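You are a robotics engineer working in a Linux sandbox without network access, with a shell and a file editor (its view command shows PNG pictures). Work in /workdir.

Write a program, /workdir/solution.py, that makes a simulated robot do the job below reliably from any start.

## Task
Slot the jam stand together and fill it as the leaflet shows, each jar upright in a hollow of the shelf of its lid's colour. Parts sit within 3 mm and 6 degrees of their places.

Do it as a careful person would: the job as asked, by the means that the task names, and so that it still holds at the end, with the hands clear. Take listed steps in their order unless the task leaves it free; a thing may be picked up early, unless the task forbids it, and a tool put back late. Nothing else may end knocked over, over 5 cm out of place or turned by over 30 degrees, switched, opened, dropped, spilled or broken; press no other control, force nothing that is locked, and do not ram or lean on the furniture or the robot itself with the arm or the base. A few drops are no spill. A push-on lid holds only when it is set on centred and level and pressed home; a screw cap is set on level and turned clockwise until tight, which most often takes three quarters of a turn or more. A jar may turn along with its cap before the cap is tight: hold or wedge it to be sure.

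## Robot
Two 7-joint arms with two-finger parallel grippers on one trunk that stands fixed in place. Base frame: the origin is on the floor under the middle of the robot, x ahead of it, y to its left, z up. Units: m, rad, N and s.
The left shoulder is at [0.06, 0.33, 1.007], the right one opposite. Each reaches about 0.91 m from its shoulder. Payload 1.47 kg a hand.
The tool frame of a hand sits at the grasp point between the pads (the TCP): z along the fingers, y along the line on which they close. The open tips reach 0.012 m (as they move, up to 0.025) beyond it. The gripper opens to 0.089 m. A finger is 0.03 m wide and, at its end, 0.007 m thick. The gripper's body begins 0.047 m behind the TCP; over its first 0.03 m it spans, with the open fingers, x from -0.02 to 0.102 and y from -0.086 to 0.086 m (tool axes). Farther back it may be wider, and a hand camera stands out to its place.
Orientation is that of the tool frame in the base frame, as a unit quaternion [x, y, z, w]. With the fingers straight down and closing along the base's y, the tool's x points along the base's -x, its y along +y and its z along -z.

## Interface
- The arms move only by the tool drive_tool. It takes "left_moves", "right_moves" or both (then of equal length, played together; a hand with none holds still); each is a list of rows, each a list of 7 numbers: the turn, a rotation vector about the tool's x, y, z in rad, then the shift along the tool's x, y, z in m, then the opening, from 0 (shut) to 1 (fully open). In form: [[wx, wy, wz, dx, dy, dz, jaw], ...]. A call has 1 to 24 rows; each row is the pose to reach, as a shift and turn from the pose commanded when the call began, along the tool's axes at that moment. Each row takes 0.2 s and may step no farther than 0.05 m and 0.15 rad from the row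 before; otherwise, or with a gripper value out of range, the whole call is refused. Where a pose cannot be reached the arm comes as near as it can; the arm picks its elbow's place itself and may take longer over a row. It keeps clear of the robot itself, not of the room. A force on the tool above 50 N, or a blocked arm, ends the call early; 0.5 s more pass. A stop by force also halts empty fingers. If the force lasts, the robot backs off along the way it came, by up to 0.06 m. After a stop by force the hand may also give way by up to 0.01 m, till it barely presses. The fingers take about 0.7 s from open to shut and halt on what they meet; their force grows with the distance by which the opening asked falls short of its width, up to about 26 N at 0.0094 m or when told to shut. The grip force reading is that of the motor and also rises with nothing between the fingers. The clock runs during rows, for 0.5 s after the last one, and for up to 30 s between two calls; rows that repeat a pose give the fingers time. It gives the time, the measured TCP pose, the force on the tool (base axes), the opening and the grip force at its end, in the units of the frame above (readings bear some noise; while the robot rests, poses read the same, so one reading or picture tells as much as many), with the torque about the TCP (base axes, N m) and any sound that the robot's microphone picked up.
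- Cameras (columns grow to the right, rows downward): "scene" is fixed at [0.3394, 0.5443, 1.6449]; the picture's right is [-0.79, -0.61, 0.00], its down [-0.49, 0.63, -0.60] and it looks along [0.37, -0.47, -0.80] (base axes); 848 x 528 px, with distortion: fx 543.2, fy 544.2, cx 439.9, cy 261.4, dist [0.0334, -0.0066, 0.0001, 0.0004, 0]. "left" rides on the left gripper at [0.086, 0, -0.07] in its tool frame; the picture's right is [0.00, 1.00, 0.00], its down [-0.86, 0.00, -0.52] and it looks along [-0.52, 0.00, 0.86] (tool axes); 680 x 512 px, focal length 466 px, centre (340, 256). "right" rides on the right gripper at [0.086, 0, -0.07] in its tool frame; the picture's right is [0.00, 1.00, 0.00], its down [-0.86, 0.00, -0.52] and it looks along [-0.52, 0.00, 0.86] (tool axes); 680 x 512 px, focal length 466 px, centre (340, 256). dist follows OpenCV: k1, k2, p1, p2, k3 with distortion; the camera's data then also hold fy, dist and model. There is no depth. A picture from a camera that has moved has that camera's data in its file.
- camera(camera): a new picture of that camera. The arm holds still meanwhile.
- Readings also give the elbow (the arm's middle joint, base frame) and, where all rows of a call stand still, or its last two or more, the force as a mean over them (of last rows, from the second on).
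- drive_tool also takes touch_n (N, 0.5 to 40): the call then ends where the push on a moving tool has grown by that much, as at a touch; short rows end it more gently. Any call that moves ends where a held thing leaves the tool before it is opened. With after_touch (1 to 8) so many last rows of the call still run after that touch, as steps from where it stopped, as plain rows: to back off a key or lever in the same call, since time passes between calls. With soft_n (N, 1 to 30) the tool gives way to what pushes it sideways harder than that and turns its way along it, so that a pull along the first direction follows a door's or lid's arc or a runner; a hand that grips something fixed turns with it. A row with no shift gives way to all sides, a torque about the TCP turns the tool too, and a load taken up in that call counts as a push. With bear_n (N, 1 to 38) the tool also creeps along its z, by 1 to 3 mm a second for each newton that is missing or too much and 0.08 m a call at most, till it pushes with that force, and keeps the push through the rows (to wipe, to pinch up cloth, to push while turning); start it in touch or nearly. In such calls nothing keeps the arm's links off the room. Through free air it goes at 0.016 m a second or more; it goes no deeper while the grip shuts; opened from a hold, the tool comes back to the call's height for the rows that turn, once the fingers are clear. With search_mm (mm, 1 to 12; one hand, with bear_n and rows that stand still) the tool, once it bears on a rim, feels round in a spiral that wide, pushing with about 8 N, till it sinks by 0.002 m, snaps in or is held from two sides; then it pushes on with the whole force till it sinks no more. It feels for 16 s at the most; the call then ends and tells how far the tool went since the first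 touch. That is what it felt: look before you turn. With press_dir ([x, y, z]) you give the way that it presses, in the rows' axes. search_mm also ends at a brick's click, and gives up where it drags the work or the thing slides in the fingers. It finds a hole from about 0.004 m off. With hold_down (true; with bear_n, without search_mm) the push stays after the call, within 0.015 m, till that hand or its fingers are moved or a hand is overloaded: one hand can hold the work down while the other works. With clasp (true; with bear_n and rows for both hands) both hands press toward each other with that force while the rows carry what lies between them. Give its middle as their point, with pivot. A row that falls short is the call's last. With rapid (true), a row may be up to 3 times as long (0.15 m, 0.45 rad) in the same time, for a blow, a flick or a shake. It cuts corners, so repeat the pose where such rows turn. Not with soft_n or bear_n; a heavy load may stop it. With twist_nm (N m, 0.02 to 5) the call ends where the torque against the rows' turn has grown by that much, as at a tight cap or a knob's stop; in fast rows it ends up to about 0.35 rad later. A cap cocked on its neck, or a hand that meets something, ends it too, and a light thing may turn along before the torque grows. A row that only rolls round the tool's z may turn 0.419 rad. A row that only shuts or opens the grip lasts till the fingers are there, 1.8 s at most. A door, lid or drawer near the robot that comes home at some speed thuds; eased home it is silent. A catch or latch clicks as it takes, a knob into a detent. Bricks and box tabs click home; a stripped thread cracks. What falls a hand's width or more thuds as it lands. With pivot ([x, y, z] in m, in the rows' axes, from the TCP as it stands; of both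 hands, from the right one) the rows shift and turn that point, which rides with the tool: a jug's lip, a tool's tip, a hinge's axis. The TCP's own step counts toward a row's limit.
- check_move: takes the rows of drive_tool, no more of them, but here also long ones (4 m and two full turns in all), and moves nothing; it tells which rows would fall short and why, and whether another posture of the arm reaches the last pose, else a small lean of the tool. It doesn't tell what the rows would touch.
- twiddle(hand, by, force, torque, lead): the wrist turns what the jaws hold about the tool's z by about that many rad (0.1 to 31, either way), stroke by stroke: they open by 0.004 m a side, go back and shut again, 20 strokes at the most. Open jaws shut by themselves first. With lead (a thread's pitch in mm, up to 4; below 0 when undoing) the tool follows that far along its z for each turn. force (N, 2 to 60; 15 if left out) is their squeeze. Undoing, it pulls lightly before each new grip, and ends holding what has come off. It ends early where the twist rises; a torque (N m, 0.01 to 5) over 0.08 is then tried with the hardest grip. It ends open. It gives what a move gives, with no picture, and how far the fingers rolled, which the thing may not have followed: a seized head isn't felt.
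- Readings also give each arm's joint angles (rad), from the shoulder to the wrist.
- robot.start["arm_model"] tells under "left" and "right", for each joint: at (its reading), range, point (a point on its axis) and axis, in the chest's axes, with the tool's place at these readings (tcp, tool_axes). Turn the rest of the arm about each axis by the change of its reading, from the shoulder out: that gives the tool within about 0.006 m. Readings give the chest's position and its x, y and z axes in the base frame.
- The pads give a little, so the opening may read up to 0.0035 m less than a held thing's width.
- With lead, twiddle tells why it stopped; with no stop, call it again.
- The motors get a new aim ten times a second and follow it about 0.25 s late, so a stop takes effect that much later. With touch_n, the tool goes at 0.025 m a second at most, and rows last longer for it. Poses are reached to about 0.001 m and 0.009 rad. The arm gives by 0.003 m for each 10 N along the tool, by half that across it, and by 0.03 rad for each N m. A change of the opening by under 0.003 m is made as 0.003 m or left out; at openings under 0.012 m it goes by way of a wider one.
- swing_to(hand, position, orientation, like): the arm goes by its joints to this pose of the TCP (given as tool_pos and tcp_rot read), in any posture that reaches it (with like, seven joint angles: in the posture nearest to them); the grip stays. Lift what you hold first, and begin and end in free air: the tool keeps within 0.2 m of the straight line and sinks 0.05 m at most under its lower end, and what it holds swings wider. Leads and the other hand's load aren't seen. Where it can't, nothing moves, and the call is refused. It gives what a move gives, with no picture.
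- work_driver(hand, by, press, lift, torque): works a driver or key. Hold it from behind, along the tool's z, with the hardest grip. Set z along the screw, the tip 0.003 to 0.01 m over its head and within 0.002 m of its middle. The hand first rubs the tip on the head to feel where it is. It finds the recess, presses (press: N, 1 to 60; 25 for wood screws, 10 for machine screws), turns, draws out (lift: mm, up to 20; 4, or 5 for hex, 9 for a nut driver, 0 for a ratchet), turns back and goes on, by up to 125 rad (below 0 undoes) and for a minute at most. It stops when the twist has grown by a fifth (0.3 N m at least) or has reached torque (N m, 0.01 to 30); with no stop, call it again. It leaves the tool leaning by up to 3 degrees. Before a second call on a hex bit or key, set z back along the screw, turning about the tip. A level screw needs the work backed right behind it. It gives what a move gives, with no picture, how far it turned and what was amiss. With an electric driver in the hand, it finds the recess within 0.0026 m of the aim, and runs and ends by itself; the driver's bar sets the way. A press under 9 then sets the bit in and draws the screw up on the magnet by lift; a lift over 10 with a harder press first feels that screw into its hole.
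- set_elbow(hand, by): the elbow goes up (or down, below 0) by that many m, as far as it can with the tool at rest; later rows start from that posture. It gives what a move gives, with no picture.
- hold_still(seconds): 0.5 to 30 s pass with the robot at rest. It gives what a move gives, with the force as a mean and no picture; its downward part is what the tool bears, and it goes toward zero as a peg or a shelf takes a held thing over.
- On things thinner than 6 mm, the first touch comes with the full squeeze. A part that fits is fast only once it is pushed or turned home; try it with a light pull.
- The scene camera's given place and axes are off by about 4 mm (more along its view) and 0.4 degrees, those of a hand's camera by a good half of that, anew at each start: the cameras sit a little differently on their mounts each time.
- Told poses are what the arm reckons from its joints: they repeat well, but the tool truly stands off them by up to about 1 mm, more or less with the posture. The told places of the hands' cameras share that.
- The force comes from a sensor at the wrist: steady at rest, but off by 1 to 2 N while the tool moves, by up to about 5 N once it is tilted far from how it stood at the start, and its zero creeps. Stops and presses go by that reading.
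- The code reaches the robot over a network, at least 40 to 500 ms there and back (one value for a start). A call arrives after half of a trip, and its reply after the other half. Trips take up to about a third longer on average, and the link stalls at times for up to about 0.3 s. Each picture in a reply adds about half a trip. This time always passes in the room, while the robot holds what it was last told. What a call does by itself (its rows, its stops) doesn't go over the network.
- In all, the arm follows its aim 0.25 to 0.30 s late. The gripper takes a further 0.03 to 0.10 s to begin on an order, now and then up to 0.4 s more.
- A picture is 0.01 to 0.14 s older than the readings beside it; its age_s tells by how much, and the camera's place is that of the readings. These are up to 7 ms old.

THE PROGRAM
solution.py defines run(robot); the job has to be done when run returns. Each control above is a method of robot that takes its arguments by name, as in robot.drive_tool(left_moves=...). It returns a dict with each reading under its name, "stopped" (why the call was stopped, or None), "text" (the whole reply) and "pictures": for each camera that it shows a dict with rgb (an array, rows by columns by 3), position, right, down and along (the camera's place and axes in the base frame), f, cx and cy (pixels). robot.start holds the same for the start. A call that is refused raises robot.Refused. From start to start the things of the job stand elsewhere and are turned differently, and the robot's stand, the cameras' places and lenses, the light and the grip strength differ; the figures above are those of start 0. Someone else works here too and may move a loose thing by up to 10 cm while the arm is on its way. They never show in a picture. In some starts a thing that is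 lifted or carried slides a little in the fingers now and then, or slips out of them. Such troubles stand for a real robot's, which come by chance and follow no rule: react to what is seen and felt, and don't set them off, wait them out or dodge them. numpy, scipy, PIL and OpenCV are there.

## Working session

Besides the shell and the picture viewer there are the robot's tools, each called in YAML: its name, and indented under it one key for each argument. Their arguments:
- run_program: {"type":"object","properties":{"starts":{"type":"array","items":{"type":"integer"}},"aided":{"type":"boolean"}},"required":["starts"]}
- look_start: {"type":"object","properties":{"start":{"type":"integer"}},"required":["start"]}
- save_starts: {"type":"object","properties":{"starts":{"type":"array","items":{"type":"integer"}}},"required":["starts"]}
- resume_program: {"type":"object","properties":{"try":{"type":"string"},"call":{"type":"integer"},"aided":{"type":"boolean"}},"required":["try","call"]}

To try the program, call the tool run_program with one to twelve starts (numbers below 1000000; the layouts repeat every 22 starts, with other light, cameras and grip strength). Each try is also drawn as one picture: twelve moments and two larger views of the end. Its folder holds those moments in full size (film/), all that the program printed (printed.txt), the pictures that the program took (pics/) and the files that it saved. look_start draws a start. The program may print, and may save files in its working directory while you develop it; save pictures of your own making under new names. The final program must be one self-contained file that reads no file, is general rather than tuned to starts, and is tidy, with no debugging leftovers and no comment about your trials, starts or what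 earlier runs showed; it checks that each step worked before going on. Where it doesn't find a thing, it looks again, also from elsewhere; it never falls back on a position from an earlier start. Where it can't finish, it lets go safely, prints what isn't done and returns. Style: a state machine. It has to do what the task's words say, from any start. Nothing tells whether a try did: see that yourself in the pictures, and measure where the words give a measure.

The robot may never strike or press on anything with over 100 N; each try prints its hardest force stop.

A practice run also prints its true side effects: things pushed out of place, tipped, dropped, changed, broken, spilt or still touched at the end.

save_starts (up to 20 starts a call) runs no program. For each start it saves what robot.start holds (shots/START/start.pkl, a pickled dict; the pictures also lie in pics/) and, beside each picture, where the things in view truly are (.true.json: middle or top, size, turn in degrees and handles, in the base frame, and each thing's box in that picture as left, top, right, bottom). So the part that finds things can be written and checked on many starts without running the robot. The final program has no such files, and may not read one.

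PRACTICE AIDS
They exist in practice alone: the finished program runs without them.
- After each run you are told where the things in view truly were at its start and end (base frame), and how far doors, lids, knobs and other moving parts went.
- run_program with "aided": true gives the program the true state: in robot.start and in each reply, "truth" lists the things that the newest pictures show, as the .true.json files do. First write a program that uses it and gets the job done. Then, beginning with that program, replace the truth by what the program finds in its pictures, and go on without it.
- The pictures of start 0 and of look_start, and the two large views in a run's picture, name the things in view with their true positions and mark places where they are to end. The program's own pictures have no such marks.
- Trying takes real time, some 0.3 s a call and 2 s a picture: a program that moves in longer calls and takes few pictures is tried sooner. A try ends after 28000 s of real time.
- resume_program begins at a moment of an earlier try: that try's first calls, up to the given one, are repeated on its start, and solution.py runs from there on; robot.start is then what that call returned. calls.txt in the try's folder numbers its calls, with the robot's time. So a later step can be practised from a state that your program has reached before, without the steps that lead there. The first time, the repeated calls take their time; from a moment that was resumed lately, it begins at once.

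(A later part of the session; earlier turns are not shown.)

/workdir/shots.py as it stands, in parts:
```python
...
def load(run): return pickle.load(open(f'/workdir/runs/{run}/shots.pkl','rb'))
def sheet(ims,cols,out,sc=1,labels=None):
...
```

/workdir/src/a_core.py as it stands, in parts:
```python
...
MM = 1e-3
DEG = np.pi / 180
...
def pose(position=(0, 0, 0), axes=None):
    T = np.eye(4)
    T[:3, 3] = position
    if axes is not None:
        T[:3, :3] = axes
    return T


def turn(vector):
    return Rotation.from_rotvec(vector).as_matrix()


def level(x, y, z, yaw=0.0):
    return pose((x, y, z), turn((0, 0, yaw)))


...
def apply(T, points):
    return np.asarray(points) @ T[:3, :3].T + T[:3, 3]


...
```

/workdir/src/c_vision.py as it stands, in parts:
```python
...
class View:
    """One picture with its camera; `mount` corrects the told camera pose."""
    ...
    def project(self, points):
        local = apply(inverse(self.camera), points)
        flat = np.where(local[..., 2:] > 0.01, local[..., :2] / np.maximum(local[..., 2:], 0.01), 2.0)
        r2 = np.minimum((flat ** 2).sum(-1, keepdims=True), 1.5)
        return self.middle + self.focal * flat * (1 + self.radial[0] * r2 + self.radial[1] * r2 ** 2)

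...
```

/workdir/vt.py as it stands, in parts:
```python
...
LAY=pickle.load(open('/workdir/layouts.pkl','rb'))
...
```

```bash
cd /workdir && cat src/e_arm.py src/f_world.py src/g_job.py
```

```text
# ---------------------------------------------------------------- one arm

class Arm:
    """Drives one arm and keeps its readings; `aim` is the pose last commanded."""

    def __init__(self, robot, hand):
        self.robot, self.hand = robot, hand
        self.kinematics = Kinematics(robot.start["arm_model"][hand], np.array(robot.start["chest position"]))
        side = np.sign(self.kinematics.shoulder[1])
        self.rest = pose((0.3, 0.55 * side, 1.15), hand_down(0.7 * side))
        self.mount, self.calibrated = np.eye(4), False
        self.note(robot.start)
        self.aim, self.opening = self.pose, self.width

    def note(self, reply):
        place, quaternion, self.width, force = (reply[f"{self.hand}_{name}"]
                                                for name in ("tool_pos", "tcp_rot", "gripper_width", "force"))
        self.pose = pose(place, Rotation.from_quat(quaternion).as_matrix())
        self.force = np.array(force)

    def drive(self, waypoints, pace=0.04, **options):
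        """Move through the poses; returns why the move was cut short, or None."""
        path = []
        for A, B in zip([self.aim, *waypoints], waypoints):
            distance, angle = gap(A, B)
            count = int(max(distance / pace, angle / 0.14)) + 1
            path += [blend(A, B, (k + 1) / count) for k in range(count)]
        for first in range(0, len(path), 24):
            leg = path[first:first + 24]
            jaw = min(self.opening / FULL_OPENING, 1.0)
            rows = [[*twist_of(inverse(self.aim) @ T).tolist(), jaw] for T in leg]
            reply = self.robot.drive_tool(**{f"{self.hand}_moves": rows}, **options)
            self.note(reply)
            if reply["stopped"]:
                passed = (blend(A, B, k / 50) for A, B in zip([self.aim, *leg], leg) for k in range(51))
                self.aim = min(passed, key=lambda T: np.dot(gap(T, self.pose), (1, 0.1)))
            else:
                self.aim = leg[-1]
            if np.dot(gap(self.aim, self.pose), (1, 0.1)) > 8 * MM:
                self.aim = self.pose
                return reply["stopped"] or "fell short"
            if reply["stopped"]:
                return reply["stopped"]
        return None

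    def shift(self, vector, **options):
        return self.drive([moved(self.aim, vector)], **options)

    def set_opening(self, opening):
        self.opening = opening
        self.drive([self.aim, self.aim])

    def settle(self):
        """Command the aim anew in absolute terms, so that no error of relative moves remains."""
        posture = self.kinematics.best(self.aim)
        if posture is None:
            return
        try:
            self.note(self.robot.swing_to(hand=self.hand, position=self.aim[:3, 3].tolist(), like=posture[1].tolist(),
                                          orientation=Rotation.from_matrix(self.aim[:3, :3]).as_quat().tolist()))
        except self.robot.Refused:
            self.aim = self.pose

    def look(self):
        picture = self.robot.camera(camera=self.hand)["pictures"][self.hand]
        return View(picture, self.mount, gripper_boxes(self.width, camera=False).grown(2 * MM).at(self.pose))


# ---------------------------------------------------------------- what is known of the table

TABLE_Z = 0.75
TABLE = Boxes.of([(100, 1500, -1200, 1200, 700, TABLE_Z / MM)])
WORK_AREA = np.array([(0.22, -0.8), (1.0, 0.65)])
KINDS = {FOOT: "foot", SIDE: "side", SHELF: "shelf", JAR: "jar"}
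KIT = [(FOOT, None)] + 2 * [(SIDE, None)] + [(shape, colour) for shape in (SHELF, JAR, JAR, JAR) for colour in STEP_Y]
REST_HEIGHT = {FOOT: 20 * MM, SIDE: 18 * MM, SHELF: 23 * MM, JAR: 47 * MM}
HUES = {"red": 4, "orange": 43, "purple": 255}
SURE = {FOOT: 0.8, SIDE: 0.7, SHELF: 0.8, JAR: 0.6}


@dataclass(eq=False)
class Part:
    shape: Shape
    colour: str
    pose: np.ndarray
    held: bool = False

    def __str__(self):
        return " ".join(filter(None, (self.colour, KINDS[self.shape])))


@dataclass(eq=False)
class Seat:
    """A place in the stand, in the foot's frame, and how deep its part sinks into it."""
    shape: Shape
    colour: str
    place: np.ndarray
    depth: float
    part: Part = None


def leaflet_seats():
    """The stand's places in the order of the leaflet."""
    seats = [Seat(SIDE, None, level(x * MM, 0, 0), TAB * MM) for x in (-SLOT_X, SLOT_X)]
    tops = {colour: level(0, y * MM, (STEP_Z[colour] + SHELF_THICKNESS) * MM) for colour, y in STEP_Y.items()}
    seats += [Seat(SHELF, colour, top, (TAB + CROWN) * MM) for colour, top in tops.items()]
    seats += [Seat(JAR, colour, top @ level(x * MM, 0, (JAR_HEIGHT - HOLLOW_DEPTH) * MM), HOLLOW_DEPTH * MM)
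              for colour, top in tops.items() for x in HOLLOW_X]
    return seats


def tint(views, T, points):
    """Median colour of points of a top face, or None where they are hidden."""
    points = apply(T, np.c_[points, np.zeros(len(points))] * MM)
    pixels = [view.project(points[view.shows(points)]).round().astype(int) for view in views]
    colours = np.concatenate([view.rgb[at[:, 1], at[:, 0]] for view, at in zip(views, pixels)])
    return np.median(colours, axis=0) if len(colours) > 5 else None


def colour_of(views, shape, T):
    """The colour of a shelf or of a jar's lid round its white label, or None if it has none of the kit's."""
    ring = polygon(0, 0, 16.8, 40) if shape is JAR else np.vstack([polygon(x, 0, 24, 16) for x in HOLLOW_X])
    rgb, label = tint(views, T, ring), tint(views, T, polygon(0, 0, 12.5, 40))
    if rgb is None or shape is JAR and (label is None or label.min() < 1.15 * rgb.min()):
        return None
    hue, saturation, _ = cv2.cvtColor(np.float32([[rgb]]), cv2.COLOR_RGB2HSV)[0, 0]
    colour = min(HUES, key=lambda name: abs(wrap((hue - HUES[name]) * DEG)))
    return colour if saturation > 0.15 and abs(wrap((hue - HUES[colour]) * DEG)) < 40 * DEG else None


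class World:
    def __init__(self):
        self.parts = []
        self.seats = leaflet_seats()

    @property
    def foot(self):
        return next(part for part in self.parts if part.shape is FOOT)

    def missing(self):
        wanted = list(KIT)
        for part in self.parts:
            wanted.remove((part.shape, part.colour))
        return wanted

    def solids(self, *but):
        return Boxes.join([TABLE] + [part.shape.boxes.at(part.pose) for part in self.parts if part not in but])

    def cover(self, part):
        """All that may hide a part; a standing side has its tabs in slots."""
        slots = Boxes.of([(-20, 20, -85, 85, -18, -0.5)] if part.shape is SIDE and not part.held else [])
        return Boxes.join([self.solids(part), slots.at(part.pose)])

    def discover(self, views, shape, area=WORK_AREA, doubt=0.5):
        """Add the missing parts of one shape that the pictures show; `doubt` is that of heights, in mm."""
        count = sum(wanted is shape for wanted, _ in KIT)
        yaws = np.arange(0, 1 if shape is JAR else 360 / SYMMETRY[shape], 3) * DEG
        ranked = []
        for T in search(views, shape, level(0, 0, TABLE_Z + REST_HEIGHT[shape]), yaws, *area, 2 * count + 6):
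            part = Part(shape, None, T)
            fits = [fit(view, shape, T, spread(0.3, 2, 4, doubt), World().cover(part), (5, 3, 2)) for view in views]
            support = sum(f.support * f.count for f in fits) / (sum(f.count for f in fits) + (60 if shape is SIDE else 5))
            part.pose = max(fits, key=lambda f: f.support ** 3 * f.count).pose
            part.colour = colour_of(views, shape, part.pose) if shape in (SHELF, JAR) else None
            part.pose = level(*part.pose[:2, 3], T[2, 3], yaw_of(part.pose))
            ranked.append((support, part))
        for support, part in sorted(ranked, key=lambda entry: -entry[0]):
            free = shape.boxes.at(part.pose).clearance(self.solids()) > -5 * MM
            if support > SURE[shape] and free and (shape, part.colour) in self.missing():
                self.parts.append(part)

    def measure(self, view, part, doubt):
        """Refine a part's pose from a picture; False if it isn't seen there."""
        seen = refit(view, part.shape, part.pose, doubt, self.cover(part))
        if seen.support > 0.6:
            part.pose = seen.pose
        return seen.support > 0.6

    def stand(self):
        return [self.foot] + [seat.part for seat in self.seats if seat.part]

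    def stand_shape(self):
        placed = [(part.shape, inverse(self.foot.pose) @ part.pose) for part in self.stand()]
        return Shape(Edges.join(shape.edges.at(T) for shape, T in placed),
                     Boxes.join(shape.boxes.at(T) for shape, T in placed))

    def move_stand(self, T):
        change = T @ inverse(self.foot.pose)
        for part in self.stand():
            part.pose = change @ part.pose

    def measure_stand(self, view):
        """Refine the pose of all that is built so far; False if it isn't seen there."""
        guess = level(*self.foot.pose[:2, 3], TABLE_Z + REST_HEIGHT[FOOT], yaw_of(self.foot.pose))
        seen = refit(view, self.stand_shape(), guess, spread(0.05, 1, 3, 0.4), self.solids(*self.stand()))
        if seen.support > 0.6:
            self.move_stand(seen.pose)
        return seen.support > 0.6

    def bearers(self, seat):
        """The seats whose parts carry this one's."""
        if seat.shape is SIDE:
            return []
        below = (SIDE, None) if seat.shape is SHELF else (SHELF, seat.colour)
        return [other for other in self.seats if (other.shape, other.colour) == below]

    def goal(self, seat):
        """Where a seat's part belongs, as the parts that carry it stand."""
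        bearers = self.bearers(seat)
        if seat.shape is SIDE:
            return self.foot.pose @ seat.place
        if seat.shape is JAR:
            return bearers[0].part.pose @ inverse(bearers[0].place) @ seat.place
        a, b = (apply(side.part.pose, seat.place[:3, 3]) for side in bearers)
        return level(*(a + b) / 2, np.arctan2(*(b - a)[1::-1]))


# ---------------------------------------------------------------- the job

class State(Enum):
    SURVEY = auto()
    PLAN = auto()
    APPROACH = auto()
    GRASP = auto()
    CARRY = auto()
    SEAT = auto()
    RELEASE = auto()
    CHECK = auto()
    SEEK = auto()
    FINISH = auto()
    END = auto()


@dataclass
class Transfer:
    """One part's way from where it lies to a seat."""
    cost: float
    part: Part
    seat: Seat
    arm: Arm
    grasp: Grasp
    start: np.ndarray
    end: np.ndarray
    in_hand: np.ndarray = None


STATIONS = [{"right": [(0.50, -0.42), (0.70, -0.15)], "left": [(0.50, 0.30), (0.72, 0.15)]},
            {"left": [(0.66, 0.42), (0.40, 0.10)], "right": [(0.40, -0.20), (0.62, -0.55)]}]
LOOK_HEIGHT = 0.11
TIPS_CLEAR = {SIDE: 0.06, SHELF: 0.022, JAR: 0.042}
HELD_DOUBT = {SIDE: spread(0.1, 0.1, 0.3, 0.2), SHELF: spread(0.6, 0.6, 0.7, 0.7), JAR: spread(0.25, 0.01, 0.5, 0.4)}
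PROBES = np.vstack([[0, 0], [0, 0], polygon(0, 0, 1.0, 6), polygon(0, 0, 2.0, 10)]) * MM


def nearest_way(shape, T, like):
    """T, turned to that one of the shape's equal ways round which is nearest to `like`."""
    step = 2 * np.pi / SYMMETRY[shape] if shape is not JAR else 1e-6
    return T @ level(0, 0, 0, step * np.round(yaw_of(inverse(T) @ like) / step))


class Job:
    def __init__(self, robot):
        self.robot = robot
        self.arms = {hand: Arm(robot, hand) for hand in ("left", "right")}
        self.world = World()
        self.transfer = None

    def run(self):
        state = State.SURVEY
        while state is not State.END:
            state = getattr(self, state.name.lower())()

    # -- moving about

    def travel(self, arm, goal):
        """Take a hand and its load to a pose, once the other arm is out of the way."""
        for other in self.arms.values():
            if other is not arm and goal is not arm.rest and gap(other.aim, other.rest)[0] > 0.02:
                self.travel(other, other.rest)
        load = [part for part in self.world.parts if part.held and arm is self.transfer.arm]
        body = Boxes.join([gripper_boxes(max(arm.opening, arm.width))]
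                          + [part.shape.boxes.at(self.transfer.in_hand) for part in load])
        return arm.drive(route(arm.kinematics, arm.aim, goal, body, self.world.solids(*load)))

    def view_of(self, arm, target, height, heading=0.0):
        tool = viewpoint(arm.kinematics, np.array(target), height, heading)
        if tool is not None:
            arm.opening = FULL_OPENING
            self.travel(arm, tool)
        return arm.look()

    def calibrate_camera(self, arm, views):
        """Look at the nearest flat part from three sides and correct the camera's mount; adds to the views."""
        marks = [part for part in self.world.parts if part.shape in (FOOT, SHELF)]
        nearest = min(marks, key=lambda part: np.linalg.norm(part.pose[:3, 3] - arm.kinematics.shoulder))
        views += [self.view_of(arm, nearest.pose[:3, 3], 0.33, heading) for heading in (-1.3, 0.0, 1.3)]
        for _ in range(2):
            sightings = [(view, part, refit(view, part.shape, part.pose, spread(1, 5, 10, 10), self.world.cover(part)))
                         for view in views for part in marks]
            sightings = [(view, part, seen) for view, part, seen in sightings if seen.support > 0.8 and seen.count > 120]
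            arm.mount = calibrate(sightings)
            for view, part, seen in sightings:
                T = view.told @ arm.mount @ inverse(view.camera) @ seen.pose
                part.pose = level(*T[:2, 3], part.pose[2, 3], yaw_of(T))
            for view in views:
                view.mount = arm.mount
        arm.calibrated = True

    # -- states

    def survey(self):
        world = self.world
        views = {hand: [] for hand in self.arms}
        for stations in STATIONS:
            for hand, places in stations.items():
                arm = self.arms[hand]
                for place in places:
                    views[hand].append(self.view_of(arm, (*place, TABLE_Z), 0.53))
                    for shape in {shape for shape, _ in world.missing()} & {FOOT, SHELF}:
                        world.discover(views[hand][-1:], shape, doubt=5)
                if world.parts and not arm.calibrated:
                    self.calibrate_camera(arm, views[hand])
            for shape in dict.fromkeys(shape for shape, _ in world.missing()):
                world.discover(views["left"] + views["right"], shape)
            if not world.missing():
                return State.PLAN
        return State.FINISH

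    def best_transfer(self, parts, seat):
        """The easiest way to bring one of the parts to the seat, or None."""
        best = None
        for arm, grasp in itertools.product(self.arms.values(), GRASPS[seat.shape]):
            bound = (best.cost if best else 50) - grasp.cost
            if bound > 0:
                placing, end = easiest(arm.kinematics, seat.shape, self.world.goal(seat), grasp, self.world.solids())
                for part in parts if placing < bound else []:
                    picking, start = easiest(arm.kinematics, part.shape, part.pose, grasp, self.world.solids(part))
                    cost = grasp.cost + picking + placing
                    if cost < (best.cost if best else 50):
                        best = Transfer(cost, part, seat, arm, grasp, start, end)
        return best

    def plan(self):
        world = self.world
        empty = [seat for seat in world.seats if seat.part is None]
        if not empty:
            return State.FINISH
        step = empty[0].shape, empty[0].colour
        parts = [part for part in world.parts if (part.shape, part.colour) == step and part not in world.stand()]
        options = [self.best_transfer(parts, seat) for seat in empty if (seat.shape, seat.colour) == step]
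        self.transfer = max(filter(None, options), key=lambda option: option.cost, default=None)
        return State.APPROACH if self.transfer else State.FINISH

    def grasp_pose(self):
        move = self.transfer
        move.part.pose = nearest_way(move.part.shape, move.part.pose, move.start)
        return move.part.pose @ move.grasp.tool

    def approach(self):
        arm, part = self.transfer.arm, self.transfer.part
        arm.opening = self.transfer.grasp.opening
        self.travel(arm, arm.kinematics.within_reach(moved(self.grasp_pose(), LOOK_HEIGHT * UP)))
        arm.settle()
        if not self.world.measure(arm.look(), part, spread(0.1, 1, 3, 0.4)):
            return State.SEEK
        self.travel(arm, arm.kinematics.within_reach(moved(self.grasp_pose(), TIPS_CLEAR[part.shape] * UP)))
        if not self.world.measure(arm.look(), part, spread(0.05, 0.1, 0.5, 0.2)):
            return State.SEEK
        return State.GRASP

    def grasp(self):
        move = self.transfer
        arm, part, grasp = move.arm, move.part, move.grasp
        tool = self.grasp_pose()
        advance = (tip_reach(grasp.width) - tip_reach(grasp.opening)) * -tool[2, 2]
        low = moved(tool, -(advance + 3 * MM) * UP) if grasp.feel_floor else tool
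        arm.drive([moved(tool, 0.02 * UP), low], touch_n=3)
        if arm.pose[2, 3] - tool[2, 3] > 2 * MM:
            arm.shift(0.03 * UP)
            return State.SEEK
        if grasp.feel_floor:
            arm.shift((advance + 0.8 * MM) * UP)
        arm.set_opening(0.0)
        if abs(arm.width - grasp.width) > 4 * MM:
            arm.set_opening(grasp.opening)
            arm.shift(0.025 * UP)
            return State.SEEK
        self.world.measure(arm.look(), part, spread(0.05, 0.2, 0.7, 0.2))
        move.in_hand = inverse(arm.pose) @ part.pose
        part.held = True
        arm.shift(0.02 * UP, pace=0.005)
        return State.CARRY

    def check_load(self, view):
        move = self.transfer
        arm, part = move.arm, move.part
        part.pose = arm.pose @ move.in_hand
        seen = self.world.measure(view, part, HELD_DOUBT[part.shape])
        move.in_hand = inverse(arm.pose) @ part.pose
        return seen and abs(arm.width - move.grasp.width) < 4 * MM

    def seat_pose(self):
        move = self.transfer
        return nearest_way(move.part.shape, self.world.goal(move.seat), move.end) @ inverse(move.in_hand)

    def carry(self):
        move, world = self.transfer, self.world
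        arm = move.arm
        self.travel(arm, arm.kinematics.within_reach(moved(self.seat_pose(), 0.06 * UP)))
        arm.settle()
        view = arm.look()
        if not self.check_load(view) or not world.measure_stand(view):
            return State.SEEK
        for bearer in world.bearers(move.seat):
            world.measure(view, bearer.part, spread(0.05, 0.1, 0.4, 0.2))
        self.travel(arm, moved(self.seat_pose(), (move.seat.depth + 12 * MM) * UP))
        return State.SEAT

    def seat(self):
        move = self.transfer
        arm, depth = move.arm, move.seat.depth
        arm.drive([moved(self.seat_pose(), (depth + 3 * MM) * UP)], touch_n=4)
        if not self.check_load(arm.look()):
            return State.SEEK
        home = self.seat_pose()
        for probe in PROBES:
            aim = moved(home, (*probe, 0))
            arm.drive([moved(aim, (depth + 2 * MM) * UP)])
            arm.drive([moved(aim, -3 * MM * UP)], pace=3 * MM, touch_n=3)
            if arm.pose[2, 3] - home[2, 3] < depth - 2.5 * MM:
                break
            arm.shift(2 * MM * UP)
        else:
            return State.SEEK
        for force in (8, 14, 20) if move.part.shape is not JAR else (6,):
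            if arm.pose[2, 3] - home[2, 3] < 0.8 * MM:
                break
            arm.drive([moved(aim, -20 * MM * UP)], pace=3 * MM, touch_n=force)
        return State.RELEASE

    def release(self):
        move = self.transfer
        arm, part = move.arm, move.part
        part.pose, part.held = nearest_way(part.shape, self.world.goal(move.seat), move.end), False
        arm.set_opening(move.grasp.opening)
        arm.shift(0.02 * UP, pace=0.007)
        arm.drive([arm.kinematics.within_reach(moved(arm.aim, rise * UP)) for rise in (0.03, 0.06, 0.09)])
        return State.CHECK

    def check(self):
        move, world = self.transfer, self.world
        view = move.arm.look()
        world.measure_stand(view)
        if not world.measure(view, move.part, spread(0.5, 0.5, 1, 1)):
            return State.SEEK
        move.seat.part = move.part
        return State.PLAN

    def seek(self):
        return State.END

    def finish(self):
        for arm in self.arms.values():
            self.travel(arm, arm.rest)
        return State.END


def run(robot):
    Job(robot).run()
```

```bash
cd /workdir && cat src/log.py vt.py pv.py held.py moves.py shots.py; cat tmp/p1.py tmp/w5.py tmp/w9.py
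```

```text
# ======== dev logging
import pickle,sys,time,traceback
np.set_printoptions(precision=1,suppress=True,linewidth=200)
_L=open('log.txt','w'); _P=[]; _J=[None]; _T=[0]
def L(*a): print(*a,file=_L); _L.flush()
def _v(a,k=1e3): return '['+' '.join(f'{x*k:.1f}' for x in a)+']'
class Spy:
    def __init__(s,r): s.r=r; s.start=r.start; s.Refused=r.Refused; s.n=0
    def __getattr__(s,name):
        def call(**k):
            s.n+=1
            try: r=getattr(s.r,name)(**k)
            except s.r.Refused as e: L(f'  #{s.n} REFUSED',name,str(e)[:200]); raise
            _T[0]=r.get('clock',_T[0]); s.last=r
            if name=='camera':
                c=k['camera']; p=dict(r['pictures'][c]); p['rgb']=cv2.imencode('.jpg',np.asarray(p['rgb']),[cv2.IMWRITE_JPEG_QUALITY,93,cv2.IMWRITE_JPEG_SAMPLING_FACTOR,cv2.IMWRITE_JPEG_SAMPLING_FACTOR_444])[1]
                j=_J[0]; a=j.arms.get(c)
                _P.append(dict(n=s.n,cam=c,pic=p,truth=r.get('truth'),mount=a and a.mount,tool=a and a.pose,width=a and a.width,state=getattr(j,'_state',''),
                   parts=[(KINDS[q.shape],q.colour,q.pose.copy(),q.held) for q in j.world.parts],fits=[]))
                L(f'  #{s.n} pic {len(_P)-1} {c}')
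            else:
                x=[l for l in r['text'].split('\n') if 'heard' in l]
                if x: L(f'  #{s.n}',x)
            return r
        return call
def _wrap(cls,name,after):
    f=getattr(cls,name)
    def g(self,*a,**k):
        return after(f,self,*a,**k)
    setattr(cls,name,g)
def _drive(f,self,wp,*a,**k):
    r=f(self,wp,*a,**k); e=self.pose[:3,3]-wp[-1][:3,3]; t=_J[0].transfer; h=''
    if t and t.part.held and getattr(_J[0],'_state','')=='seat': h=' home'+_v(self.pose[:3,3]-_J[0].seat_pose()[:3,3])
    last=self.robot.last
    L(f'  #{self.robot.n} t{_T[0]:.0f} {self.hand[0]} n{len(wp)} {k or ""} at{_v(self.pose[:3,3])} err{_v(e)}{h} F{_v(self.force,1)} M{_v(last[self.hand+"_moment"],100)} w{self.width*1e3:.1f}',(r or '')[:70],_v(last[self.hand+'_joint angles'],1) if len(wp)>8 else '')
    return r
_wrap(Arm,'drive',_drive)
def _settle(f,self):
    p=self.pose; q=np.array(self.robot.last.get(self.hand+'_joint angles',np.zeros(7))); f(self); L(f'  #{self.robot.n} t{_T[0]:.0f} settle moved{_v(self.pose[:3,3]-p[:3,3])} dq{_v(self.robot.last.get(self.hand+"_joint angles",q)-q,1)}')
_wrap(Arm,'settle',_settle)
_refit=refit
def refit(view,shape,guess,*a,**k):
    r=_refit(view,shape,guess,*a,**k)
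    if getattr(_J[0],'_state','')!='survey':
        L(f'     fit {KINDS.get(shape,"stand")} n{r.count} s{r.support:.2f} d{_v(twist_of(inverse(guess)@r.pose))}'); _P[-1]['fits'].append((KINDS.get(shape,'foot'),guess,r.pose))
    return r
def _state(name):
    def after(f,self):
        self._state=name; L(f'{name.upper()} #{self.robot.n} t{_T[0]:.0f}'); r=f(self); t=self.transfer
        if name=='survey':
            L('  missing',[(KINDS[a],b) for a,b in self.world.missing()],[_v(twist_of(a.mount)) for a in self.arms.values()])
        if name=='plan' and t and r is State.APPROACH:
            L(f'  == {t.part} {t.arm.hand} cost {t.cost:.1f} lean {np.degrees(np.arccos(-t.grasp.tool[2,2])):.0f} at{_v(t.grasp.tool[:3,3])} w{t.grasp.width*1e3:.0f} from{_v(t.start[:3,3])} to{_v(t.end[:3,3])}')
        if r.name in ('SEEK','PRESS'): print(f'#{self.robot.n} {name}->{r.name} {t and t.part}'); L('->',r.name)
        if name=='check' and STOP_AFTER and sum(s.part is not None for s in self.world.seats)>=STOP_AFTER: return State.FINISH
        return r
    _wrap(Job,name,after)
for _s in State:
    if _s is not State.END: _state(_s.name.lower())
STOP_AFTER=0
def run(robot):
    j=_J[0]=Job(Spy(robot))
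    try:
        j.run(); [j.robot.camera(camera=c) for c in ('scene','left','right')]
    except Exception: traceback.print_exc(file=sys.stdout); traceback.print_exc(file=_L)
    print('seated',sum(s.part is not None for s in j.world.seats),'t',_T[0]); pickle.dump(_P,open('pics.pkl','wb')); _L.close()
import sys,pickle,time
sys.path.insert(0,'/workdir')
import glob
for f in sorted(glob.glob('/workdir/src/[a-z]_*.py')): exec(open(f).read())
from shots import load,sheet
np.set_printoptions(precision=2,suppress=True,linewidth=170)
LAY=pickle.load(open('/workdir/layouts.pkl','rb'))
N10=(0,1,2,5,8,9,11,14,15,17,18,20)
def tpose(t):
    n=t['name']; c=t['centre']
    if 'foot' in n: return FOOT,level(c[0],c[1],t['foot_top_z'][1],t['yaw']*DEG)
    if 'side' in n: return SIDE,level(c[0],c[1],t['foot_top_z'][0]+0.012,t['yaw']*DEG)
    if 'shelf' in n: return SHELF,level(c[0],c[1],t['foot_top_z'][1],t['yaw']*DEG)
    if 'jam jar' in n: return JAR,level(c[0],c[1],t['foot_top_z'][1],0)
    return None,None
def draw(view,shape,T,im=None,sc=2,others=Boxes.of([]),col=(0,255,0),found=True):
    if im is None: im=cv2.resize(view.rgb.astype(np.uint8),None,fx=sc,fy=sc,interpolation=cv2.INTER_CUBIC)
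    e=visible_edges(view,shape,T,others).at(T)
    if not len(e.point): return im
    p=view.project(e.point); f,n,s=seek_edges(view,e,3)
    for a,b,w in zip(p,f,s):
        ok=np.linalg.norm(a-b)<1.2 and w>0.5
        cv2.circle(im,tuple(np.round(((a+0.5)*sc-0.5)*16).astype(int)),16,col if ok or not found else (255,0,0),-1,cv2.LINE_AA,4)
    return im
MOUNT=pose((0.0852,0,-0.0705),np.array([[0,1,0],[-0.8558,0,-0.5173],[-0.5173,0,0.8558]]).T)
def mkview(sh,mount=np.eye(4),w=0.089):
    v=View(sh[2],mount)
    if 'dist' in sh[2] or sh[0]=='scene': v.hand='scene'; return v
    tool=v.told@inverse(MOUNT)
    v.hand=min(('left','right'),key=lambda h:np.linalg.norm(np.array(sh[1][h+'_tool_pos'])-tool[:3,3]))
    w=sh[1][v.hand+'_gripper_width']; v.tool=pose(sh[1][v.hand+'_tool_pos'],Rotation.from_quat(sh[1][v.hand+'_tcp_rot']).as_matrix())
    b=Boxes.join([pad_boxes(w),hand_boxes(w)]).at(tool)
    b=Boxes(*(np.delete(a,[6,7],0) for a in vars(b).values())); b.half=b.half+0.003; v.screens=b
    return v
class Pt:
    def __init__(s,name,shape,pose): s.name,s.shape,s.pose=name,shape,pose
GROUND=Boxes.of([(0,2e3,-2e3,2e3,700,749)]); RACK=Boxes.of([(0,2e3,-2e3,2e3,700,767.5)])
def parts_of(n): return [Pt(t['name'],*tpose(t)) for k in LAY[n] for t in LAY[n][k] if tpose(t)[0]]
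def oth(parts,p): return Boxes.join([RACK if p.shape is SIDE else GROUND]+[q.shape.boxes.at(q.pose) for q in parts if q is not p])
def calibrated(n):
    s=load(f'010_start{n}'); views=[mkview(x) for x in s]; parts=parts_of(n); mounts={}
    for h in ('left','right'):
        vs=[v for v in views if v.hand==h]
        for it in range(2):
            S=[]
            for v in vs:
                for p in parts:
                    if p.shape in (FOOT,SHELF):
                        f=fit(v,p.shape,p.pose,(.02,.02,.1,.01,.01,.01),oth(parts,p),reaches=(8,5,3,2,2) if it==0 else (4,2,2))
                        if f.support>0.8 and f.count>120: S.append((v,p,f))
            m=calibrate(S)
            for v in vs: v.mount=m
        mounts[h]=m
    return s,views,parts,mounts
def loaded(n):
    M=pickle.load(open('/workdir/tmp/mounts.pkl','rb'))[n]; s=load(f'010_start{n}'); views=[mkview(x) for x in s]
    for v,x in zip(views,s): v.mount=M.get(v.hand,np.eye(4)); v.tag=x[0]
    return views,parts_of(n)
SH={v:k for k,v in KINDS.items()}
_pc={}
def pics(run):
    if run not in _pc: _pc[run]=pickle.load(open(glob.glob(f'/workdir/runs/{run}/pics.pkl')[0],'rb'))
    return _pc[run]
def pview(run,i):
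    P=pics(run)[i]; p=dict(P['pic']); p['rgb']=cv2.imdecode(p['rgb'],1)
    v=View(p) if P['cam']=='scene' else View(p,P['mount'],gripper_boxes(P['width'],camera=False).grown(2*MM).at(P['tool']))
    W=World(); W.parts=[Part(SH[k],c,T,h) for k,c,T,h in P['parts']]
    return v,W,P
def pdraw(run,i,sc=1):
    v,W,P=pview(run,i); im=cv2.resize(v.rgb.astype(np.uint8),None,fx=sc,fy=sc,interpolation=cv2.INTER_CUBIC)
    for k,g,T in P['fits']:
        c=[p for p in W.parts if p.shape is SH[k]]
        if c: im=draw(v,SH[k],T,im,sc,W.cover(min(c,key=lambda p:0 if p.held and np.linalg.norm(g[:3,3]-P['tool'][:3,3])<.12 else gap(p.pose,g)[0])))
    return im
exec(open('/workdir/vt.py').read())
cols=int(sys.argv[1]); sc=float(sys.argv[2]); it=[(a.split(':')[0],int(i)) for a in sys.argv[3:] for i in a.split(':')[1].split(',')]
it=[(r.replace('_','_start') if 'start' not in r else r,i) for r,i in it]
sheet([pdraw(r,i,sc) for r,i in it],cols,'/workdir/tmp/a.png',1,[f"{r}:{i} {pics(r)[i]['state']}" for r,i in it])
import sys,glob,re
for f in sorted(glob.glob(f'runs/{sys.argv[1]}_start*/log.txt')):
    out=[];st=''
    for l in open(f):
        if re.match('[A-Z]',l): st=l.split()[0]; first=True
        if '==' in l: out.append('\n   '*0+' |'+''.join(w[0] for w in l.split()[1:3])+l.split(' w')[1].split()[0])
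        if ' fit ' in l and st in('CARRY','SEAT') and first:
            first=False; d=[float(x) for x in re.search(r'd\[(.*?)\]',l)[1].split()]; s=float(re.search(r' s([01]\.\d+)',l)[1])
            r=sum(x*x for x in d[:3])**.5; t=sum(x*x for x in d[3:])**.5
            out.append(f' {t:.1f}'+(f'/{r:.0f}' if r>4 else '')+(f'(s{s})' if s<.8 else ''))
    print(f.split('/')[1][9:],''.join(out))
import sys,glob,pickle,numpy as np
for f in sorted(glob.glob(f'runs/{sys.argv[1]}_start*/pics.pkl')):
    P=pickle.load(open(f,'rb')); seen=[]; last={}
    for i,p in enumerate(P):
        for t in p['truth'] or []:
            c=np.array(t['centre']); m=[s for s in seen if s[0]==t['name'] and np.linalg.norm(s[1]-c)<0.006]
            if m: m[0][3]=i
            else: seen.append([t['name'],c,i,i])
    for s in seen:
        if s[2]>8 and s[1][2]<0.78 and ('jar' in s[0] or 'foot' in s[0] or 'side' in s[0]) and 'board' not in s[0]:
            o=[q for q in seen if q[0]==s[0] and q[3]<s[2] and q[1][2]<.82 and q[2]<=8]; o=min(o,key=lambda q:np.linalg.norm(q[1]-s[1])) if o else None
            print(f[5:-9],s[0],s[1],'first',s[2],P[s[2]]['state'],'from',o and (o[1],o[3],P[o[3]]['state']))
import pickle,sys,cv2,numpy as np
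def load(run): return pickle.load(open(f'/workdir/runs/{run}/shots.pkl','rb'))
def sheet(ims,cols,out,sc=1,labels=None):
    ims=[np.ascontiguousarray(i) for i in ims]
    if sc!=1: ims=[cv2.resize(i,None,fx=sc,fy=sc,interpolation=cv2.INTER_CUBIC if sc>1 else cv2.INTER_AREA) for i in ims]
    if labels:
        for i,l in zip(ims,labels): cv2.putText(i,str(l),(4,14),0,0.45,(255,255,0),1)
    H=max(i.shape[0] for i in ims); W=max(i.shape[1] for i in ims)
    ims=[cv2.copyMakeBorder(i,0,H-i.shape[0],0,W-i.shape[1],0) for i in ims]
    while len(ims)%cols: ims.append(np.zeros_like(ims[0]))
    cv2.imwrite(out,np.vstack([np.hstack(ims[j:j+cols]) for j in range(0,len(ims),cols)])[:,:,::-1])
if __name__=='__main__':
    s=load(sys.argv[1]); idx=[int(i) for i in sys.argv[4:]] or range(len(s))
    sheet([s[i][2]['rgb'] for i in idx],int(sys.argv[2]),'tmp/a.png',float(sys.argv[3]),[f'{i} {s[i][0]}' for i in idx])
exec(open('/workdir/vt.py').read())
print({k:len(v) for k,v in zip('side shelf jar'.split(),GRASPS.values())})
def desc(g,shape): 
    lean=np.degrees(np.arccos(-g.tool[2,2])); return f"{lean:.0f}@{g.tool[1 if shape is SIDE else 0,3]*1e3:.0f}"+(('p' if g.width<.018 else 'b') if g.feel_floor else 't' if g.width==.022 else '')
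for n in ([int(a) for a in sys.argv[1:]] or range(22)):
    st=pickle.load(open(f'/workdir/shots/{n}/start.pkl','rb'))
    K={h:Kinematics(st['arm_model'][h],np.array(st['chest position'])) for h in ('left','right')}
    parts=parts_of(n); foot=[p for p in parts if p.shape is FOOT][0]
    leaf=LAY[n].get('leaflet')
    line=f'{n} '; t0=time.time()
    def plan(p,goal,start=None):
        ob=Boxes.join([GROUND]+[q.shape.boxes.at(q.pose) for q in parts if q is not p]); best=(np.inf,)
        for h in K:
            for g in GRASPS[p.shape]:
                a=easiest(K[h],p.shape,p.pose if start is None else start,g,ob)[0]
                if a+g.cost<best[0]:
                    c=a+g.cost+easiest(K[h],p.shape,goal,g,ob)[0]
                    if c<best[0]: best=(c,h,g)
        return best
    def show(b,shape): return f'{b[1][0].upper()}{desc(b[2],shape)}:{b[0]:.1f} ' if b[0]<np.inf else 'NONE '
    sides=[p for p in parts if p.shape is SIDE]
    for x in sorted((-96,96),key=lambda x:apply(foot.pose,(x*MM,0,0))[0]):
        goal=foot.pose@level(x*MM,0,0); b,p=min(((plan(p,goal),p) for p in sides),key=lambda a:a[0][0]); sides.remove(p); p.pose=goal; line+=show(b,SIDE)
    line+='| '; free=[]
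    for c in STEP_Y:
        p=[p for p in parts if p.name==c+' jar shelf'][0]; goal=foot.pose@level(0,STEP_Y[c]*MM,(STEP_Z[c]+10)*MM); b=plan(p,goal); line+=show(b,SHELF)
        if b[0]>3 and free: line+='('+show(plan(p,free[0]),SHELF)+show(plan(p,goal,free[0]),SHELF)+') '
        free.append(p.pose); p.pose=goal
    line+='| '; worst=(0,)
    for c in STEP_Y:
        js=[p for p in parts if p.name==c+' jam jar']
        for x,p in zip(HOLLOW_X,js):
            goal=foot.pose@level(x*MM,STEP_Y[c]*MM,(STEP_Z[c]+46)*MM); b=plan(p,goal); p.pose=goal
            if b[0]>worst[0]: worst=b
    print(line+show(worst,JAR),f'{time.time()-t0:.0f}s')
exec(open('/workdir/vt.py').read())
sh={'s':SIDE,'j':JAR}[sys.argv[1]]
for n in map(int,sys.argv[2:]):
    views,parts=loaded(n); vs=[v for v in views if v.tag in('survey','calib')]
    yaws=np.arange(0,1 if sh is JAR else 360,3)*DEG; line=f'{n}: '
    for T in search(vs,sh,level(0,0,TABLE_Z+REST_HEIGHT[sh]),yaws,*WORK_AREA,10 if sh is SIDE else 24):
        part=Part(sh,None,T); fits=[fit(v,sh,T,spread(.3,2,4,.5),World().cover(part),(5,3,2)) for v in vs]
        su=sum(f.support*f.count for f in fits)/(sum(f.count for f in fits)+5)
        d=min(gap(q.pose,T)[0]+(gap(q.pose,T)[1]*.05 if sh is SIDE else 0) for q in parts if q.shape is sh)
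        line+=f'{"T" if d<.008 else "f"}{su:.2f}/{sum(f.count for f in fits)}/{sum(f.count>0 for f in fits)} '
    print(line)
exec(open('/workdir/vt.py').read())
for g in GRASPS[SIDE][-48:][:24]:
    print(f'w{g.width*1e3:.0f} z{g.tool[:3,2]} self {gripper_boxes(g.opening).at(g.tool).clearance(SIDE.boxes)*1e3:.1f} shut {pad_boxes(g.width+.002).at(g.tool).clearance(SIDE.boxes)*1e3:.1f}',end=' | ')
print()
for n in N10:
    if 'leaflet' not in LAY[n]: continue
    views,parts=loaded(n); t=LAY[n]['leaflet'][0]; T=level(*t['centre'][:2],.753,t['yaw']*DEG)@level(0,-.095,0); t0=time.time()
    vs=[v for v in views if v.tag in('survey','calib')]
    maps=EdgeMaps(vs,WORK_AREA,4*MM,.3,NOTHING); line=f'{n}: '
    for P in search(maps,LEAFLET,[level(0,0,.753)],np.arange(0,360,2)*DEG,8):
        f=fit(vs,LEAFLET,P,spread(.1,2,8,1),NOTHING,(12,8,5,3,2)); line+=f'{gap(T,f.pose)[0]*1e3:.0f}:{f.support:.2f}/{f.count} '
    print(line,f'{time.time()-t0:.1f}s')
```

View /workdir/start0/pics/000_scene.png

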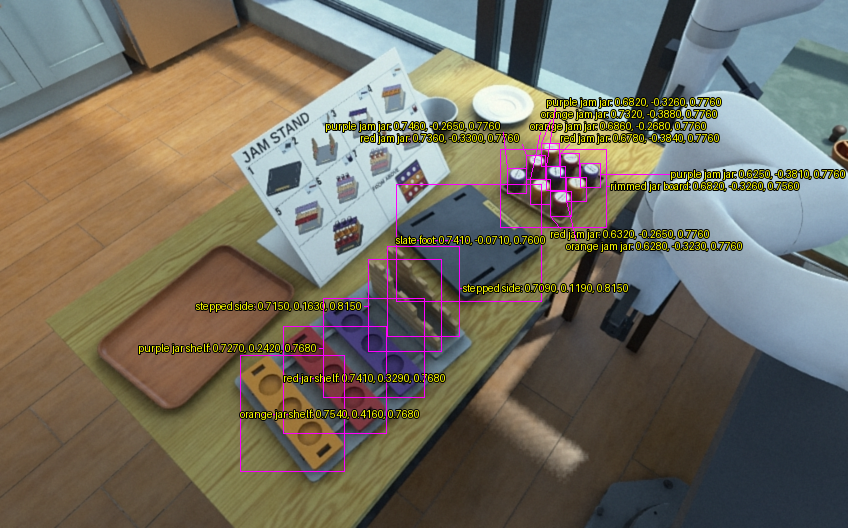

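```bash
cd /workdir && cat > tmp/x1.py <<'E'
exec(open('/workdir/vt.py').read())
ims=[];lab=[]
for n in list(range(22))+[22,37,44,59]:
    m=n%22
    if 'leaflet' not in LAY[m]: print('no leaflet',n,list(LAY[m])); continue
    st=pickle.load(open(f'/workdir/shots/{n}/start.pkl','rb'))
    t=LAY[m]['leaflet'][0]; T=level(*t['centre'][:2],.753,t['yaw']*DEG)@level(0,-.095,0)@pose(axes=turn((55*DEG,0,0)))
    u,v=np.meshgrid(np.arange(-215,215,1.2),np.arange(325,-5,-1.2))
    P=apply(T,np.dstack([u,v,0*u])*MM)
    V=View(st['pictures']['scene'])
    ims.append(cv2.remap(V.rgb.astype(np.uint8),V.project(P).astype(np.float32),None,cv2.INTER_CUBIC)); lab.append(n)
sheet(ims,6,'tmp/a.png',0.9,lab)
E
python3 tmp/x1.py
```

```text
no leaflet 3 ['slate foot', 'stepped side', 'red jar shelf', 'red jam jar', 'orange jar shelf', 'orange jam jar', 'purple jar shelf', 'purple jam jar', 'ribbed parts board']
no leaflet 4 ['slate foot', 'stepped side', 'red jar shelf', 'red jam jar', 'orange jar shelf', 'orange jam jar', 'purple jar shelf', 'purple jam jar', 'ribbed parts board']
no leaflet 6 ['slate foot', 'stepped side', 'red jar shelf', 'red jam jar', 'orange jar shelf', 'orange jam jar', 'purple jar shelf', 'purple jam jar', 'rimmed jar board']
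no leaflet 7 ['slate foot', 'stepped side', 'red jar shelf', 'red jam jar', 'orange jar shelf', 'orange jam jar', 'purple jar shelf', 'purple jam jar', 'copper hopper']
no leaflet 10 ['slate foot', 'stepped side', 'red jar shelf', 'red jam jar', 'orange jar shelf', 'orange jam jar', 'purple jar shelf', 'purple jam jar', 'rimmed jar board']
no leaflet 12 ['slate foot', 'stepped side', 'red jar shelf', 'red jam jar', 'orange jar shelf', 'orange jam jar', 'purple jar shelf', 'purple jam jar', 'ribbed parts board']
no leaflet 13 ['slate foot', 'stepped side', 'red jar shelf', 'red jam jar', 'orange jar shelf', 'orange jam jar', 'purple jar shelf', 'purple jam jar', 'copper hopper']
no leaflet 16 ['slate foot', 'stepped side', 'red jar shelf', 'red jam jar', 'orange jar shelf', 'orange jam jar', 'purple jar shelf', 'purple jam jar', 'ribbed parts board']
no leaflet 18 ['slate foot', 'stepped side', 'red jar shelf', 'red jam jar', 'orange jar shelf', 'orange jam jar', 'purple jar shelf', 'purple jam jar', 'rimmed jar board', 'ribbed parts board']
no leaflet 19 ['slate foot', 'stepped side', 'red jar shelf', 'red jam jar', 'orange jar shelf', 'orange jam jar', 'purple jar shelf', 'purple jam jar', 'rimmed jar board']
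no leaflet 21 ['slate foot', 'stepped side', 'red jar shelf', 'red jam jar', 'orange jar shelf', 'orange jam jar', 'purple jar shelf', 'purple jam jar', 'rimmed jar board']
```

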